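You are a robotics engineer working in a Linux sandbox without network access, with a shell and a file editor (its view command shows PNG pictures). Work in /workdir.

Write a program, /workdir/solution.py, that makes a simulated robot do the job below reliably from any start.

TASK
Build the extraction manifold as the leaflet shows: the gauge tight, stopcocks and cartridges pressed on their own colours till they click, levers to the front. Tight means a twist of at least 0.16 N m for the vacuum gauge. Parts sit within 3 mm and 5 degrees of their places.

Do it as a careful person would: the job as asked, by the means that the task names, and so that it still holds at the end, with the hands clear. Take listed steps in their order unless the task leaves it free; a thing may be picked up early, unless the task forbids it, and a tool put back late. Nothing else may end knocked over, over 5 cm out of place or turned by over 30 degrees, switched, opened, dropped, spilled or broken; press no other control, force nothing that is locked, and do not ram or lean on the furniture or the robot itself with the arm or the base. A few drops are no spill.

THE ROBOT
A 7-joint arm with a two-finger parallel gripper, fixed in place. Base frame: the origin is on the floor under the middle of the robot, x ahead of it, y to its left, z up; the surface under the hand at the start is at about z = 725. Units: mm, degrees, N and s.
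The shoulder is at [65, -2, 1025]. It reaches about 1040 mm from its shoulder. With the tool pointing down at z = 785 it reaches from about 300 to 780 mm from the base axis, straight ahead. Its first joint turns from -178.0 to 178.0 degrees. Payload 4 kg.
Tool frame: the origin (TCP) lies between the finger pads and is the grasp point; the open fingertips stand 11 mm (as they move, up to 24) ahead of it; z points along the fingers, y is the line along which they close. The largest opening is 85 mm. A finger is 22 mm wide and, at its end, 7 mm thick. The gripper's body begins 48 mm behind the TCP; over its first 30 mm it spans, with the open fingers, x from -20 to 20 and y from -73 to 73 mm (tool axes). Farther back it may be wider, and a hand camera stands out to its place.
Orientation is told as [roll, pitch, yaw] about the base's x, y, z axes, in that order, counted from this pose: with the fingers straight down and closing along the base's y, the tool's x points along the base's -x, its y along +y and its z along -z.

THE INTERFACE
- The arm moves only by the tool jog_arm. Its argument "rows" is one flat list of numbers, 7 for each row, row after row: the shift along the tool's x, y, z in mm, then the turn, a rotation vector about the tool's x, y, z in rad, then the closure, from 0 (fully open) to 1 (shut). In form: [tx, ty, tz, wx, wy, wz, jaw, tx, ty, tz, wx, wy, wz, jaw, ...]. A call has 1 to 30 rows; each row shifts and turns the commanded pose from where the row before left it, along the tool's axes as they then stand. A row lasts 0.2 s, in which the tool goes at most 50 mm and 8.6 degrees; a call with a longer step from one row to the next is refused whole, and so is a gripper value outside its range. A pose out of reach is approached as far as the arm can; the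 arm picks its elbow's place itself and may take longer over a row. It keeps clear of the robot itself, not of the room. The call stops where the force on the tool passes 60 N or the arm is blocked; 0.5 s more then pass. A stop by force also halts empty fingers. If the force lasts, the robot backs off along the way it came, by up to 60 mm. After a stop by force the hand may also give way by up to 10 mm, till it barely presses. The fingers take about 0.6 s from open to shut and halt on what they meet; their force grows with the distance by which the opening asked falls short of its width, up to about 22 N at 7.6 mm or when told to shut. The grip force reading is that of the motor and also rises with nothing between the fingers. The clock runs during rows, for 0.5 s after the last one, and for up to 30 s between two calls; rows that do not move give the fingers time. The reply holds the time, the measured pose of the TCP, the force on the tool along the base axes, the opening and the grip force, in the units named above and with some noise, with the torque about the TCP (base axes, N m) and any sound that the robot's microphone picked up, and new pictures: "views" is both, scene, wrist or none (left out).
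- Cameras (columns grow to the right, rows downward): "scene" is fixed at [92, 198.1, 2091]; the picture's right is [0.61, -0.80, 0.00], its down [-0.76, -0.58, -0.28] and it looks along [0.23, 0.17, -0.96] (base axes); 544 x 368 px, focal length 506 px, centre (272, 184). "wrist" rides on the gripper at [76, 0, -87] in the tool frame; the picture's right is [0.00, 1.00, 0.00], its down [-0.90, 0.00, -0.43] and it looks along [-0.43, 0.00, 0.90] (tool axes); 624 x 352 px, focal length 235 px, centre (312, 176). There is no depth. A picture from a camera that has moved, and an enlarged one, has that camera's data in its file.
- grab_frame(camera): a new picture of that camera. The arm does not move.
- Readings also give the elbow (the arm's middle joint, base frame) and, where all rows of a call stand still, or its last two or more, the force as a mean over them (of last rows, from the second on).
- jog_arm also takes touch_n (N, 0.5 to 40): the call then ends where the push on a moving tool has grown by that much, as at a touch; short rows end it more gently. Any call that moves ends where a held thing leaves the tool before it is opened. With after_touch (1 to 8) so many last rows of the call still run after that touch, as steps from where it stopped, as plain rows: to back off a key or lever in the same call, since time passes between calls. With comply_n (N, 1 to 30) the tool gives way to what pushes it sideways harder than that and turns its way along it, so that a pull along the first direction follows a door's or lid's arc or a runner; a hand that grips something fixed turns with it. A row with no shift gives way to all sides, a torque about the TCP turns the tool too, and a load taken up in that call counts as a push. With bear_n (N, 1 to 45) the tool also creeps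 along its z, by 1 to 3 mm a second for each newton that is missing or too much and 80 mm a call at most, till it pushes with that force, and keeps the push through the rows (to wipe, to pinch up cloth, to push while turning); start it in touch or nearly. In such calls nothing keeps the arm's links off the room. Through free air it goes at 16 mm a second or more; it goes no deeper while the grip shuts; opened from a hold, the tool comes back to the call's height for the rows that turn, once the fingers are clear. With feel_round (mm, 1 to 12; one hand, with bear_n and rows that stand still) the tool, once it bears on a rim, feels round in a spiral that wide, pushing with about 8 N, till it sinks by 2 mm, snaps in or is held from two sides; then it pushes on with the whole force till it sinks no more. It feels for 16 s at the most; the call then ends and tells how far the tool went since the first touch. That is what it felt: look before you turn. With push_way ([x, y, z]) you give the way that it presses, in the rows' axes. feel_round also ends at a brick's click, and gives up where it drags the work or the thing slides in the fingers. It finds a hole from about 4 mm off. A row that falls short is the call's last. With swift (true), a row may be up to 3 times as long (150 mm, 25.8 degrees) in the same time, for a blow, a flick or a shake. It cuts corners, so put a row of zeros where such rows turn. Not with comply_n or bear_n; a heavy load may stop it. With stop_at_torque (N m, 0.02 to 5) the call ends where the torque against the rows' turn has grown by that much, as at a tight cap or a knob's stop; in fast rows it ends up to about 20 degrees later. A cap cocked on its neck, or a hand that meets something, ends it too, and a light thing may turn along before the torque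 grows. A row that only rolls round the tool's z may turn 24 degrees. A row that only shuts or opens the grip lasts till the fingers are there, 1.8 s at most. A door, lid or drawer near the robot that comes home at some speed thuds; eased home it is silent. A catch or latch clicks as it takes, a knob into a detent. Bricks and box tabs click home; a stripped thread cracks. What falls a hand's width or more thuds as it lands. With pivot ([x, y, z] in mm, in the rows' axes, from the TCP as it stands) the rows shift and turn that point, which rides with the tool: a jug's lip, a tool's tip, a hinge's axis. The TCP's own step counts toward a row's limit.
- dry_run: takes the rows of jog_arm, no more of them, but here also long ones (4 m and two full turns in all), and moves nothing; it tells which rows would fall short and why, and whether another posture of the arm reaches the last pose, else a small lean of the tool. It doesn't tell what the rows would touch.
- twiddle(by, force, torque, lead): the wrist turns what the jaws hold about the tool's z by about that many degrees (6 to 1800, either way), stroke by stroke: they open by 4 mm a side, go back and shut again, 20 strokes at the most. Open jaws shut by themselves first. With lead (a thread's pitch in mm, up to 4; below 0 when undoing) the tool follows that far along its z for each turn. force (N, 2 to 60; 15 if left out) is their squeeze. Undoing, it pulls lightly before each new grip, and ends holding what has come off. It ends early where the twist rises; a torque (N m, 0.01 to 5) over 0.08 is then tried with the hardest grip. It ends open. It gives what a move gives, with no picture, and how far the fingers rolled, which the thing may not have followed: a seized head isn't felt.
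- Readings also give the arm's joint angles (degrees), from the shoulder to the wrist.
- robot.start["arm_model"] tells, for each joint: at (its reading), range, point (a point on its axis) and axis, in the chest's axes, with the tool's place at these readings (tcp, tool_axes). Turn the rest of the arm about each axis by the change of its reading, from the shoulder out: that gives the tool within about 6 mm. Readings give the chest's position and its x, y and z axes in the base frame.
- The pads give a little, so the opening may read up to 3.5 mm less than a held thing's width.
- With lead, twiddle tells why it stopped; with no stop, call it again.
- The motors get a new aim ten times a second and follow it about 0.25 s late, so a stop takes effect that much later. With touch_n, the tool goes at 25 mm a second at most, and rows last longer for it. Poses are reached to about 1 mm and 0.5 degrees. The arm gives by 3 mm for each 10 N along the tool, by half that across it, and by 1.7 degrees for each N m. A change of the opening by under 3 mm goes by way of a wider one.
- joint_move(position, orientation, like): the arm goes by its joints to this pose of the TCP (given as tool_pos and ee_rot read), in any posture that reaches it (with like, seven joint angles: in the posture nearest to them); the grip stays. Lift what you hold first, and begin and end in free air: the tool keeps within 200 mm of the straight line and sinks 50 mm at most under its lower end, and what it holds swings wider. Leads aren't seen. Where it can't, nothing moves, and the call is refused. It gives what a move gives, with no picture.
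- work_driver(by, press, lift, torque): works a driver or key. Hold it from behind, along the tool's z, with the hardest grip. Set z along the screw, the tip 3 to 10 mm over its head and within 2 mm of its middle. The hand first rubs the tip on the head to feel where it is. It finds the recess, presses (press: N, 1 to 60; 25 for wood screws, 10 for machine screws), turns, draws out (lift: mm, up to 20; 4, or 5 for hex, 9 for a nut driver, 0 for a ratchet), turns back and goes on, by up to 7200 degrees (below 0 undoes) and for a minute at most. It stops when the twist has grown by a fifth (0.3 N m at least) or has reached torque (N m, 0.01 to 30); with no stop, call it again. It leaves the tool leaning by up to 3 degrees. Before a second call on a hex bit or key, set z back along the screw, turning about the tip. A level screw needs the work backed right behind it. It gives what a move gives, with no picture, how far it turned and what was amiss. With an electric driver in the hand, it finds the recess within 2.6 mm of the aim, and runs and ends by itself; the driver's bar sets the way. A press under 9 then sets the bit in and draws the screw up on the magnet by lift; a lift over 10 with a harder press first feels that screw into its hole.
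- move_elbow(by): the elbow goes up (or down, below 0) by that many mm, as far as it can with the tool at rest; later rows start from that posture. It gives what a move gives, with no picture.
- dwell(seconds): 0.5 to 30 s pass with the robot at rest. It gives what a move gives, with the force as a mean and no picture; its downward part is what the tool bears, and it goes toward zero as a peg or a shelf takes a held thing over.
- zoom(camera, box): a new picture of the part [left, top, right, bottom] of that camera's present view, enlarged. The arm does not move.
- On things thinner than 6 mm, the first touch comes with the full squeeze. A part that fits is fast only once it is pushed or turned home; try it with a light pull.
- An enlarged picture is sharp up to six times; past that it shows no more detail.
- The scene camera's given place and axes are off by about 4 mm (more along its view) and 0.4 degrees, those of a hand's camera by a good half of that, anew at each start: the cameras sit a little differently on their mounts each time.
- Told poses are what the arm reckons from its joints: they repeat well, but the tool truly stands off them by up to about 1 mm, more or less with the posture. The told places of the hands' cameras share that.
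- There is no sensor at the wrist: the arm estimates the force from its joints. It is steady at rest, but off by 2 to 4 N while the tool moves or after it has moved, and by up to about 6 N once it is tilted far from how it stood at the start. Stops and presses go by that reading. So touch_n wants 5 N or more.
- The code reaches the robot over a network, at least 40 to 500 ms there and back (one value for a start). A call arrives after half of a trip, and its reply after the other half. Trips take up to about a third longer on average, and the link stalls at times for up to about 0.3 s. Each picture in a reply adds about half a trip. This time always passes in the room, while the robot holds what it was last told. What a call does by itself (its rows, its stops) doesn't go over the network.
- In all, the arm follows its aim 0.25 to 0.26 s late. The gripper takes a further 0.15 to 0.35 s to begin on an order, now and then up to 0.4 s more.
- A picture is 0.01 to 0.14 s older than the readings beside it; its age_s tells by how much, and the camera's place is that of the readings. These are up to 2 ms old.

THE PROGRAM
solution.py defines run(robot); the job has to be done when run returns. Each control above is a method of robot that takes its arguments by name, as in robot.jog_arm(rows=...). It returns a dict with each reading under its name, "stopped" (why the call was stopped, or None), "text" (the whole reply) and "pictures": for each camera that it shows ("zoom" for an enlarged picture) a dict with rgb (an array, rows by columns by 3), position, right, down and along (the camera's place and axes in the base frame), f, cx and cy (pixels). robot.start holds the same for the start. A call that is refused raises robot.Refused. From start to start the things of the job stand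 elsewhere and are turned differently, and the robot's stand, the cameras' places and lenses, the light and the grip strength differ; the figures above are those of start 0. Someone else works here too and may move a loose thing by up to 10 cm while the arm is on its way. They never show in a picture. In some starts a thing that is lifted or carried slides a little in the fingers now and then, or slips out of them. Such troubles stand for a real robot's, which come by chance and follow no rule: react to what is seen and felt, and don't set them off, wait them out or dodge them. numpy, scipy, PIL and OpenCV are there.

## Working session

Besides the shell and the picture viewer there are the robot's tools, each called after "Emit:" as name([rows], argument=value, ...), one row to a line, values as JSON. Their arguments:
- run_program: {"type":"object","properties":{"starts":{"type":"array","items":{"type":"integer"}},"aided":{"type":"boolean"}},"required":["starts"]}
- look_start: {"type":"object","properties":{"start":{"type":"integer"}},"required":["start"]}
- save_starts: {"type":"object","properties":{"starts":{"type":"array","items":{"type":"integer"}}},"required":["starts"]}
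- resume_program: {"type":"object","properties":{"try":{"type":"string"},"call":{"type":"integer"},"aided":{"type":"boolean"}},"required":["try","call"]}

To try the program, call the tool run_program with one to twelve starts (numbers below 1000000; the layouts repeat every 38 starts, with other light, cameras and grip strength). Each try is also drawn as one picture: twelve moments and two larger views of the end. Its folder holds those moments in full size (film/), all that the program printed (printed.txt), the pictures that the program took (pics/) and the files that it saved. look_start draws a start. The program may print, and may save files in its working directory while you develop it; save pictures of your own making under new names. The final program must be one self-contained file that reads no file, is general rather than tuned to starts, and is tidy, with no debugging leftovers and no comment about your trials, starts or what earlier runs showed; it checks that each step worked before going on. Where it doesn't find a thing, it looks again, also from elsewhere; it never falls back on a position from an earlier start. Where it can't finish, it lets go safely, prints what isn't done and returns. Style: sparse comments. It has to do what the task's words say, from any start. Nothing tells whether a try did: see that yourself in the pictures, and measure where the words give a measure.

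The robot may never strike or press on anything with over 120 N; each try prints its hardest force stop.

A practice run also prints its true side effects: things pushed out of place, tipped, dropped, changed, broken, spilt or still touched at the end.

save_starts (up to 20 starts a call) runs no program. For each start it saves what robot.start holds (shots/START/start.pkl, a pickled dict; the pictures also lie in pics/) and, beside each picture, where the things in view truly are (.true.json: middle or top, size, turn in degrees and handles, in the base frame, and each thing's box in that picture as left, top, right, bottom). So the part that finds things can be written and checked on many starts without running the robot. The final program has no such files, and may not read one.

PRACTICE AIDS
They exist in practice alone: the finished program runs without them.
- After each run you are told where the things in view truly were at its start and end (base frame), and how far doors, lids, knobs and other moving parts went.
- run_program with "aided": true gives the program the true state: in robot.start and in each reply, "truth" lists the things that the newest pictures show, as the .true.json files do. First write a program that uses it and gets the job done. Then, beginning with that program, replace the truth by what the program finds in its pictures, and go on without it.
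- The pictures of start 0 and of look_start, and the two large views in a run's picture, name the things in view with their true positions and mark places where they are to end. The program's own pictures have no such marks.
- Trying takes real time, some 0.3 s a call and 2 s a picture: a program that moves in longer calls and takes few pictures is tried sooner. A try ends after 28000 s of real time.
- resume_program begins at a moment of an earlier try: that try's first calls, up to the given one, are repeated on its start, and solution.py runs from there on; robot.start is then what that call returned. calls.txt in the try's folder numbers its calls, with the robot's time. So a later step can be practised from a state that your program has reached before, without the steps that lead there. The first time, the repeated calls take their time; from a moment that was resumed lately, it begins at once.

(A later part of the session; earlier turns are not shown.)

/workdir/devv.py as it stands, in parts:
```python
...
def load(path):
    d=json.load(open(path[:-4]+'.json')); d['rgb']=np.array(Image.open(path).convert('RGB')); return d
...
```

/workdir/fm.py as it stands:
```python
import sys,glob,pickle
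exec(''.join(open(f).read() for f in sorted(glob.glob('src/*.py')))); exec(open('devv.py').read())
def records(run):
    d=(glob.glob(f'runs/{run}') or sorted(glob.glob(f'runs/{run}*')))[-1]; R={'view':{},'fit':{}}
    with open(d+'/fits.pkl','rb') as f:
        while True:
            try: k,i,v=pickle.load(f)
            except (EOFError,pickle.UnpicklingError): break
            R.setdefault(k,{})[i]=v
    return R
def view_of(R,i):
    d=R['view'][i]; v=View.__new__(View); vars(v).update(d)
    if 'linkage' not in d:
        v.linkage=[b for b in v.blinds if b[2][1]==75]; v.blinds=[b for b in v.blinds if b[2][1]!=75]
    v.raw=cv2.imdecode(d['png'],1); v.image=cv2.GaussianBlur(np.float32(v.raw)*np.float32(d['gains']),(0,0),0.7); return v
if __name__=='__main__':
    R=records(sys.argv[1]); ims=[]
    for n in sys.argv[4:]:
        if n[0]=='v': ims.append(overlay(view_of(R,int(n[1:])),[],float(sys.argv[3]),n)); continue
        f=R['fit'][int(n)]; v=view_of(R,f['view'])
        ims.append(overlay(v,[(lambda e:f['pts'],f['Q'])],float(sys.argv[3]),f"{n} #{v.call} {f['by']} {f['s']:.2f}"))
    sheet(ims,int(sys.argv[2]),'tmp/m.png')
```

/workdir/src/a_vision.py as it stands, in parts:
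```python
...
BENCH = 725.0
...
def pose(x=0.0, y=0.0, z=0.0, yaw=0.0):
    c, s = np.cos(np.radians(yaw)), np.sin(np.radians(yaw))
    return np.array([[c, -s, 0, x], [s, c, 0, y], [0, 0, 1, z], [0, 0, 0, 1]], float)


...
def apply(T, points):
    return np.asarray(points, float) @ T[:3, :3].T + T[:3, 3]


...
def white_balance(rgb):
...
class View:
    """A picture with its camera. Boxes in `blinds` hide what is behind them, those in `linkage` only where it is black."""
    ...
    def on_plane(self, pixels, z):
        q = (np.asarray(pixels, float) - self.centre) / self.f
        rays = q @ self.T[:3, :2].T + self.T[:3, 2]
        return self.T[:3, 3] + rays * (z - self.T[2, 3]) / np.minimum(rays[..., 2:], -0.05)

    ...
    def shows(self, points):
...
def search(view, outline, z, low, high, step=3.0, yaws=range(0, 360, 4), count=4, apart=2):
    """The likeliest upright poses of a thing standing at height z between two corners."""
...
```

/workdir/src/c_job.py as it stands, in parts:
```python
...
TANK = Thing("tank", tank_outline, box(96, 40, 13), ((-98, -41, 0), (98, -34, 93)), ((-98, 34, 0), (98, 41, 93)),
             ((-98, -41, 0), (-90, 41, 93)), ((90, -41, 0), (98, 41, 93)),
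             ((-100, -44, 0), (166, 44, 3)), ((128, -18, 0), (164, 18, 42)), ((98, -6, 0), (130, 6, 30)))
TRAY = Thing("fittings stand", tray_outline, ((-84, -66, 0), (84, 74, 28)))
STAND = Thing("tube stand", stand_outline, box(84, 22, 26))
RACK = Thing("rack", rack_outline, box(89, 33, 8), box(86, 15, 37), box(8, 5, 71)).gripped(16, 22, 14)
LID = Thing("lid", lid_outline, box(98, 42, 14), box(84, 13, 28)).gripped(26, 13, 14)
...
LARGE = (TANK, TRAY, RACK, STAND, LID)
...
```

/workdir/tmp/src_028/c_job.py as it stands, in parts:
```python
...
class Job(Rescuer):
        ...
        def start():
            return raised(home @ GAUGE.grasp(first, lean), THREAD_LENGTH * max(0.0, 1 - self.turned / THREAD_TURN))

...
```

View /workdir/tmp/m.png

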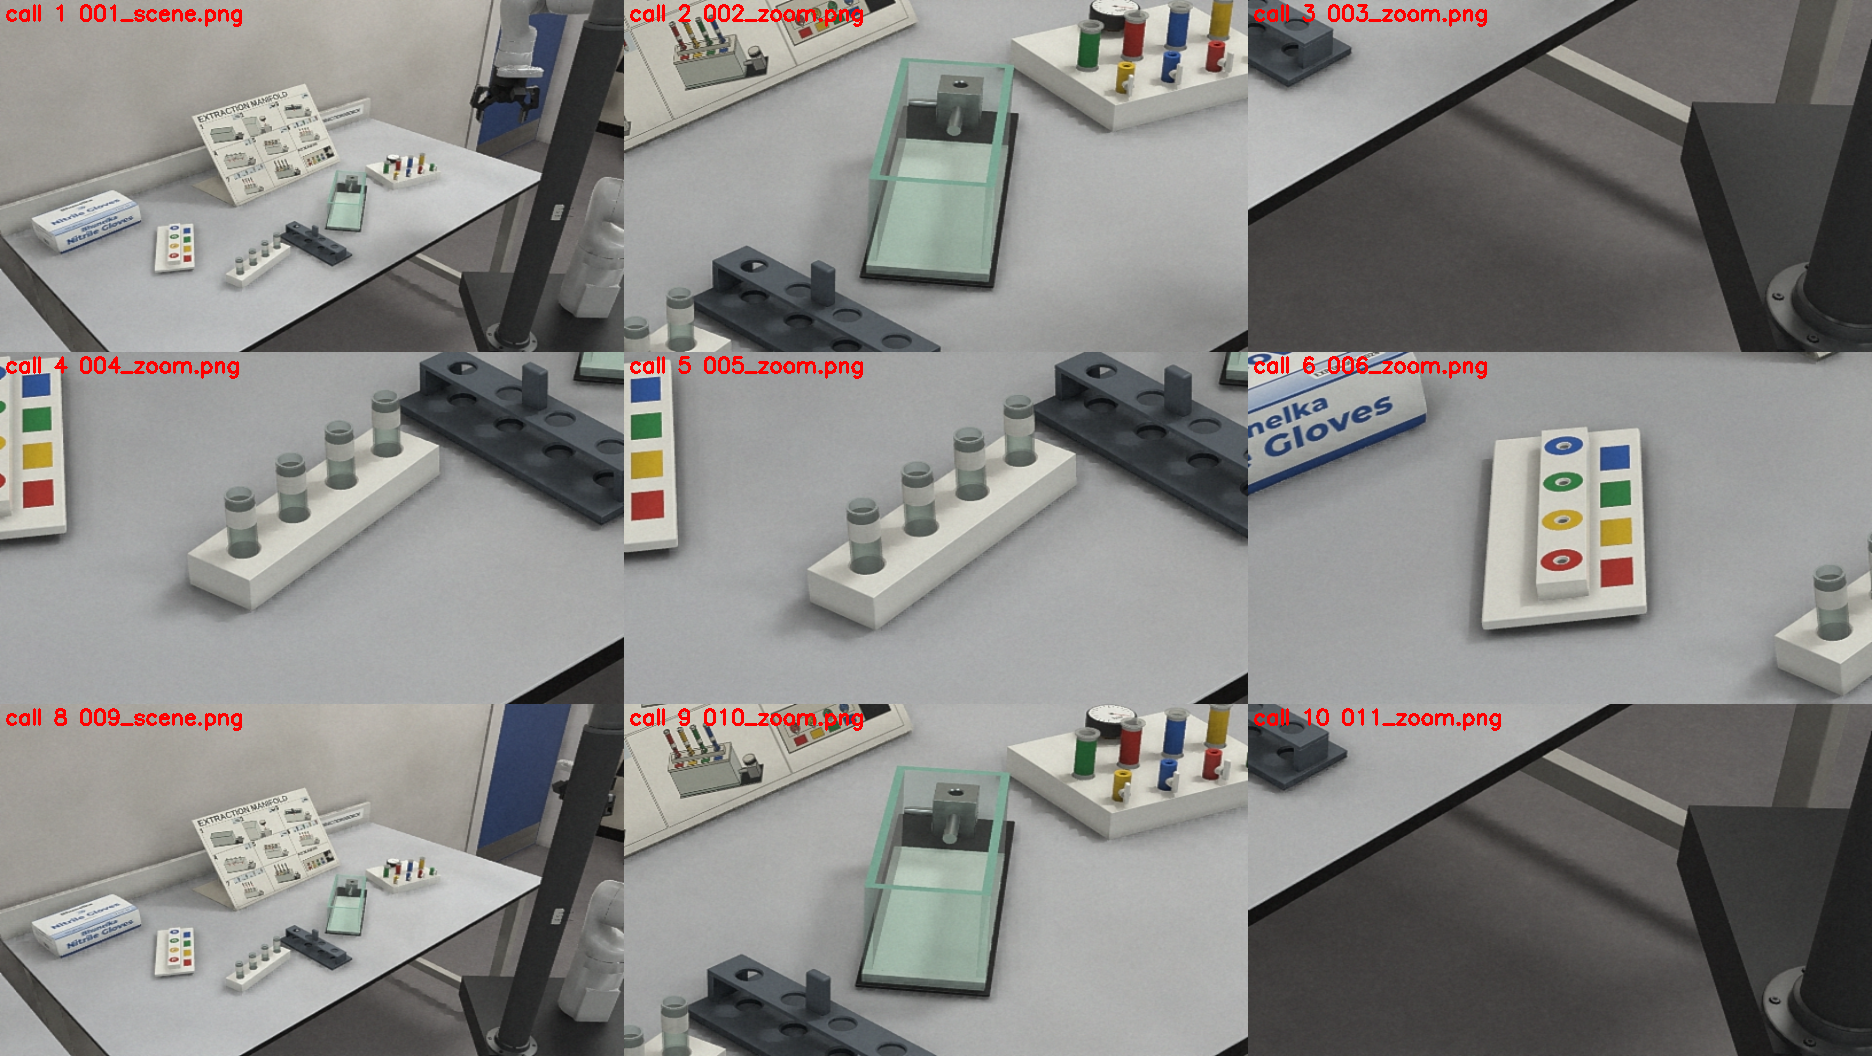

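Emit:
save_starts(starts=[58,59,60,61,62,63,64,65,66,96,97,98,99,100,101,102,103,104,135,173])

```text
shots/58: start.pkl, pics/000_scene.true.json, pics/000_wrist.true.json
shots/59: start.pkl, pics/000_scene.true.json, pics/000_wrist.true.json
shots/60: start.pkl, pics/000_scene.true.json, pics/000_wrist.true.json
shots/61: start.pkl, pics/000_scene.true.json, pics/000_wrist.true.json
shots/62: start.pkl, pics/000_scene.true.json, pics/000_wrist.true.json
shots/63: start.pkl, pics/000_scene.true.json, pics/000_wrist.true.json
shots/64: start.pkl, pics/000_scene.true.json, pics/000_wrist.true.json
shots/65: start.pkl, pics/000_scene.true.json, pics/000_wrist.true.json
shots/66: start.pkl, pics/000_scene.true.json, pics/000_wrist.true.json
shots/96: start.pkl, pics/000_scene.true.json, pics/000_wrist.true.json
shots/97: start.pkl, pics/000_scene.true.json, pics/000_wrist.true.json
shots/98: start.pkl, pics/000_scene.true.json, pics/000_wrist.true.json
shots/99: start.pkl, pics/000_scene.true.json, pics/000_wrist.true.json
shots/100: start.pkl, pics/000_scene.true.json, pics/000_wrist.true.json
shots/101: start.pkl, pics/000_scene.true.json, pics/000_wrist.true.json
shots/102: start.pkl, pics/000_scene.true.json, pics/000_wrist.true.json
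shots/103: start.pkl, pics/000_scene.true.json, pics/000_wrist.true.json
shots/104: start.pkl, pics/000_scene.true.json, pics/000_wrist.true.json
shots/135: start.pkl, pics/000_scene.true.json, pics/000_wrist.true.json
shots/173: start.pkl, pics/000_scene.true.json, pics/000_wrist.true.json
```

```bash
cd /workdir && cat > tmp/t27.py <<'E'
from off import *
import json,os
o={}
for n in sorted(map(int,os.listdir('shots'))):
    p=pickle.load(open(f'shots/{n}/start.pkl','rb'))['pictures']['scene']; o.setdefault(n%38,[]).append(f"{n}:{np.degrees(np.arcsin(-p['along'][2])):.0f}/{p['position'][2]:.0f}")
print(' | '.join(' '.join(v) for v in o.values()))
E
./py tmp/t27.py
```

```text
0:73/2091 | 1:80/1871 | 2:72/2145 | 3:54/1865 | 4:79/1792 | 5:80/1828 | 6:76/1734 | 7:82/1831 | 8:82/1865 | 9:76/1788 | 10:73/1803 | 11:79/1886 | 12:74/1888 | 13:71/1786 | 14:82/1754 | 15:80/1786 | 16:76/1761 | 17:78/1868 | 18:71/1726 | 19:50/2176 | 20:67/1789 58:73/1770 96:75/1804 | 21:69/1828 59:30/1563 97:76/1878 135:77/1885 173:69/1832 | 22:75/1752 60:74/1722 98:80/1766 | 23:73/1805 61:69/1797 99:78/1838 | 24:71/1793 62:74/2146 100:77/1833 | 25:68/2089 63:46/1553 101:70/1768 | 26:40/1458 64:74/2134 102:74/2123 | 27:77/1795 65:76/1789 103:72/1760 | 28:82/1760 66:45/1473 104:79/1748
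```

Emit:
save_starts(starts=[380,381,382,383,384,385,386,387,388,389,390,391,392,393,394,395,396,397,398,399])

```text
shots/380: start.pkl, pics/000_scene.true.json, pics/000_wrist.true.json
shots/381: start.pkl, pics/000_scene.true.json, pics/000_wrist.true.json
shots/382: start.pkl, pics/000_scene.true.json, pics/000_wrist.true.json
shots/383: start.pkl, pics/000_scene.true.json, pics/000_wrist.true.json
shots/384: start.pkl, pics/000_scene.true.json, pics/000_wrist.true.json
shots/385: start.pkl, pics/000_scene.true.json, pics/000_wrist.true.json
shots/386: start.pkl, pics/000_scene.true.json, pics/000_wrist.true.json
shots/387: start.pkl, pics/000_scene.true.json, pics/000_wrist.true.json
shots/388: start.pkl, pics/000_scene.true.json, pics/000_wrist.true.json
shots/389: start.pkl, pics/000_scene.true.json, pics/000_wrist.true.json
shots/390: start.pkl, pics/000_scene.true.json, pics/000_wrist.true.json
shots/391: start.pkl, pics/000_scene.true.json, pics/000_wrist.true.json
shots/392: start.pkl, pics/000_scene.true.json, pics/000_wrist.true.json
shots/393: start.pkl, pics/000_scene.true.json, pics/000_wrist.true.json
shots/394: start.pkl, pics/000_scene.true.json, pics/000_wrist.true.json
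shots/395: start.pkl, pics/000_scene.true.json, pics/000_wrist.true.json
shots/396: start.pkl, pics/000_scene.true.json, pics/000_wrist.true.json
shots/397: start.pkl, pics/000_scene.true.json, pics/000_wrist.true.json
shots/398: start.pkl, pics/000_scene.true.json, pics/000_wrist.true.json
shots/399: start.pkl, pics/000_scene.true.json, pics/000_wrist.true.json
```

Emit:
save_starts(starts=[400,401,402,403,404,405,406,407,408,418,419,420,421,422,423,424,425,426,427,428])

```text
shots/400: start.pkl, pics/000_scene.true.json, pics/000_wrist.true.json
shots/401: start.pkl, pics/000_scene.true.json, pics/000_wrist.true.json
shots/402: start.pkl, pics/000_scene.true.json, pics/000_wrist.true.json
shots/403: start.pkl, pics/000_scene.true.json, pics/000_wrist.true.json
shots/404: start.pkl, pics/000_scene.true.json, pics/000_wrist.true.json
shots/405: start.pkl, pics/000_scene.true.json, pics/000_wrist.true.json
shots/406: start.pkl, pics/000_scene.true.json, pics/000_wrist.true.json
shots/407: start.pkl, pics/000_scene.true.json, pics/000_wrist.true.json
shots/408: start.pkl, pics/000_scene.true.json, pics/000_wrist.true.json
shots/418: start.pkl, pics/000_scene.true.json, pics/000_wrist.true.json
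shots/419: start.pkl, pics/000_scene.true.json, pics/000_wrist.true.json
shots/420: start.pkl, pics/000_scene.true.json, pics/000_wrist.true.json
shots/421: start.pkl, pics/000_scene.true.json, pics/000_wrist.true.json
shots/422: start.pkl, pics/000_scene.true.json, pics/000_wrist.true.json
shots/423: start.pkl, pics/000_scene.true.json, pics/000_wrist.true.json
shots/424: start.pkl, pics/000_scene.true.json, pics/000_wrist.true.json
shots/425: start.pkl, pics/000_scene.true.json, pics/000_wrist.true.json
shots/426: start.pkl, pics/000_scene.true.json, pics/000_wrist.true.json
shots/427: start.pkl, pics/000_scene.true.json, pics/000_wrist.true.json
shots/428: start.pkl, pics/000_scene.true.json, pics/000_wrist.true.json
```

Emit:
save_starts(starts=[429,430,431,432,433,434,435,436,437,438,439,440,441,442,443,444,445,446,456,457])

```text
shots/429: start.pkl, pics/000_scene.true.json, pics/000_wrist.true.json
shots/430: start.pkl, pics/000_scene.true.json, pics/000_wrist.true.json
shots/431: start.pkl, pics/000_scene.true.json, pics/000_wrist.true.json
shots/432: start.pkl, pics/000_scene.true.json, pics/000_wrist.true.json
shots/433: start.pkl, pics/000_scene.true.json, pics/000_wrist.true.json
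shots/434: start.pkl, pics/000_scene.true.json, pics/000_wrist.true.json
shots/435: start.pkl, pics/000_scene.true.json, pics/000_wrist.true.json
shots/436: start.pkl, pics/000_scene.true.json, pics/000_wrist.true.json
shots/437: start.pkl, pics/000_scene.true.json, pics/000_wrist.true.json
shots/438: start.pkl, pics/000_scene.true.json, pics/000_wrist.true.json
shots/439: start.pkl, pics/000_scene.true.json, pics/000_wrist.true.json
shots/440: start.pkl, pics/000_scene.true.json, pics/000_wrist.true.json
shots/441: start.pkl, pics/000_scene.true.json, pics/000_wrist.true.json
shots/442: start.pkl, pics/000_scene.true.json, pics/000_wrist.true.json
shots/443: start.pkl, pics/000_scene.true.json, pics/000_wrist.true.json
shots/444: start.pkl, pics/000_scene.true.json, pics/000_wrist.true.json
shots/445: start.pkl, pics/000_scene.true.json, pics/000_wrist.true.json
shots/446: start.pkl, pics/000_scene.true.json, pics/000_wrist.true.json
shots/456: start.pkl, pics/000_scene.true.json, pics/000_wrist.true.json
shots/457: start.pkl, pics/000_scene.true.json, pics/000_wrist.true.json
```

Emit:
save_starts(starts=[458,459,460,461,462,463,464,465,466,467,468,469,470,471,472,473,474,475,476,477])

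```text
shots/458: start.pkl, pics/000_scene.true.json, pics/000_wrist.true.json
shots/459: start.pkl, pics/000_scene.true.json, pics/000_wrist.true.json
shots/460: start.pkl, pics/000_scene.true.json, pics/000_wrist.true.json
shots/461: start.pkl, pics/000_scene.true.json, pics/000_wrist.true.json
shots/462: start.pkl, pics/000_scene.true.json, pics/000_wrist.true.json
shots/463: start.pkl, pics/000_scene.true.json, pics/000_wrist.true.json
shots/464: start.pkl, pics/000_scene.true.json, pics/000_wrist.true.json
shots/465: start.pkl, pics/000_scene.true.json, pics/000_wrist.true.json
shots/466: start.pkl, pics/000_scene.true.json, pics/000_wrist.true.json
shots/467: start.pkl, pics/000_scene.true.json, pics/000_wrist.true.json
shots/468: start.pkl, pics/000_scene.true.json, pics/000_wrist.true.json
shots/469: start.pkl, pics/000_scene.true.json, pics/000_wrist.true.json
shots/470: start.pkl, pics/000_scene.true.json, pics/000_wrist.true.json
shots/471: start.pkl, pics/000_scene.true.json, pics/000_wrist.true.json
shots/472: start.pkl, pics/000_scene.true.json, pics/000_wrist.true.json
shots/473: start.pkl, pics/000_scene.true.json, pics/000_wrist.true.json
shots/474: start.pkl, pics/000_scene.true.json, pics/000_wrist.true.json
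shots/475: start.pkl, pics/000_scene.true.json, pics/000_wrist.true.json
shots/476: start.pkl, pics/000_scene.true.json, pics/000_wrist.true.json
shots/477: start.pkl, pics/000_scene.true.json, pics/000_wrist.true.json
```

Emit:
save_starts(starts=[478,479,480,481,482,483,484,494,495,496,497,498,499,500,501,502,503,504,505,506])

```text
shots/478: start.pkl, pics/000_scene.true.json, pics/000_wrist.true.json
shots/479: start.pkl, pics/000_scene.true.json, pics/000_wrist.true.json
shots/480: start.pkl, pics/000_scene.true.json, pics/000_wrist.true.json
shots/481: start.pkl, pics/000_scene.true.json, pics/000_wrist.true.json
shots/482: start.pkl, pics/000_scene.true.json, pics/000_wrist.true.json
shots/483: start.pkl, pics/000_scene.true.json, pics/000_wrist.true.json
shots/484: start.pkl, pics/000_scene.true.json, pics/000_wrist.true.json
shots/494: start.pkl, pics/000_scene.true.json, pics/000_wrist.true.json
shots/495: start.pkl, pics/000_scene.true.json, pics/000_wrist.true.json
shots/496: start.pkl, pics/000_scene.true.json, pics/000_wrist.true.json
shots/497: start.pkl, pics/000_scene.true.json, pics/000_wrist.true.json
shots/498: start.pkl, pics/000_scene.true.json, pics/000_wrist.true.json
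shots/499: start.pkl, pics/000_scene.true.json, pics/000_wrist.true.json
shots/500: start.pkl, pics/000_scene.true.json, pics/000_wrist.true.json
shots/501: start.pkl, pics/000_scene.true.json, pics/000_wrist.true.json
shots/502: start.pkl, pics/000_scene.true.json, pics/000_wrist.true.json
shots/503: start.pkl, pics/000_scene.true.json, pics/000_wrist.true.json
shots/504: start.pkl, pics/000_scene.true.json, pics/000_wrist.true.json
shots/505: start.pkl, pics/000_scene.true.json, pics/000_wrist.true.json
shots/506: start.pkl, pics/000_scene.true.json, pics/000_wrist.true.json
```

Emit:
save_starts(starts=[507,508,509,510,511,512,513,514,515,516,517,518,519,520,521,522,532,533,534,535])

```text
shots/507: start.pkl, pics/000_scene.true.json, pics/000_wrist.true.json
shots/508: start.pkl, pics/000_scene.true.json, pics/000_wrist.true.json
shots/509: start.pkl, pics/000_scene.true.json, pics/000_wrist.true.json
shots/510: start.pkl, pics/000_scene.true.json, pics/000_wrist.true.json
shots/511: start.pkl, pics/000_scene.true.json, pics/000_wrist.true.json
shots/512: start.pkl, pics/000_scene.true.json, pics/000_wrist.true.json
shots/513: start.pkl, pics/000_scene.true.json, pics/000_wrist.true.json
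shots/514: start.pkl, pics/000_scene.true.json, pics/000_wrist.true.json
shots/515: start.pkl, pics/000_scene.true.json, pics/000_wrist.true.json
shots/516: start.pkl, pics/000_scene.true.json, pics/000_wrist.true.json
shots/517: start.pkl, pics/000_scene.true.json, pics/000_wrist.true.json
shots/518: start.pkl, pics/000_scene.true.json, pics/000_wrist.true.json
shots/519: start.pkl, pics/000_scene.true.json, pics/000_wrist.true.json
shots/520: start.pkl, pics/000_scene.true.json, pics/000_wrist.true.json
shots/521: start.pkl, pics/000_scene.true.json, pics/000_wrist.true.json
shots/522: start.pkl, pics/000_scene.true.json, pics/000_wrist.true.json
shots/532: start.pkl, pics/000_scene.true.json, pics/000_wrist.true.json
shots/533: start.pkl, pics/000_scene.true.json, pics/000_wrist.true.json
shots/534: start.pkl, pics/000_scene.true.json, pics/000_wrist.true.json
shots/535: start.pkl, pics/000_scene.true.json, pics/000_wrist.true.json
```

```bash
cd /workdir && cat >> off.py <<'E'
import json,os
def layout(n):
    """true poses of the large things, from any saved start of that layout"""
    o={}
    for m in sorted(map(int,os.listdir('shots'))):
        if m%38!=n%38: continue
        L=json.load(open(f'shots/{m}/pics/000_scene.true.json'))['things']
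        for th,nm,off in ((TANK,'tank',(-33,0)),(RACK,'rack',(0,0)),(LID,'lid',(0,0))):
            for t in L:
                if t['name'].endswith(nm): o[th]=pose(*t['centre'][:2],BENCH,t['yaw'])@pose(*off)
        for th,nm in ((STAND,'collection tube'),(TRAY,'cartridge')):
            Q=[t for t in L if t['name'].endswith(nm)]
            if len(Q)==4: o[th]=pose(*np.mean([t['centre'][:2] for t in Q],0),BENCH,Q[0]['yaw'])
    return o
def start_view(n,cam='scene'):
    p=pickle.load(open(f'shots/{n}/start.pkl','rb'))['pictures'][cam]; v=View(p,white_balance(p['rgb'])); v.raw=p['rgb']; return v
E
cat > tmp/t27.py <<'E'
from off import *
import time
N=sorted(map(int,os.listdir('shots')))[int(sys.argv[1])::2]; sh=np.array([65,-2.]); t0=time.time()
for n in N:
    view=start_view(n); el=np.degrees(np.arcsin(-view.T[2,2])); tr=layout(n); o=[]
    if el>60 and n%3: continue
    corners = view.on_plane(view.size * [[0, 0], [1, 0], [0, 1], [1, 1]], BENCH)[:, :2]
    low, high = (np.clip(c, sh - 980, sh + 980) for c in (corners.min(0), corners.max(0)))
    for th in LARGE:
        F=search(view,th.outline,BENCH,low,high,count=12,apart=20); d=[np.hypot(*(T-tr[th])[:2,3]) for T in F]
        k=next((i for i,x in enumerate(d) if x<50),99)
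        if k: o.append((th.name,k,'vis %.1f'%view.shows(apply(tr[th],th.corners)).mean()))
    if o or el<60: print(n,'el %.0f'%el,*o,flush=True)
print(len(N),time.time()-t0)
E
(./py tmp/t27.py 0 > tmp/o0 & ./py tmp/t27.py 1 > tmp/o1; wait); cat tmp/o0 tmp/o1 | tr '\n' ';'
```

```text
26 el 40 ('tube stand', 1, 'vis 1.0');59 el 30 ('fittings stand', 2, 'vis 1.0') ('rack', 99, 'vis 1.0');63 el 46;385 el 36;397 el 53 ('tube stand', 2, 'vis 1.0');440 el 57;459 el 82 ('lid', 99, 'vis 1.0');461 el 60;477 el 56 ('tube stand', 1, 'vis 1.0');504 el 77 ('rack', 7, 'vis 1.0');506 el 54;522 el 35;85 116.4106605052948;3 el 54;19 el 50 ('tube stand', 4, 'vis 1.0');60 el 74 ('tube stand', 1, 'vis 1.0');66 el 45;384 el 76 ('rack', 3, 'vis 1.0');419 el 37;433 el 46;435 el 71 ('fittings stand', 9, 'vis 1.0');480 el 57;501 el 72 ('rack', 4, 'vis 1.0');503 el 47;507 el 58 ('tube stand', 99, 'vis 1.0');517 el 47;84 115.37407445907593;
```

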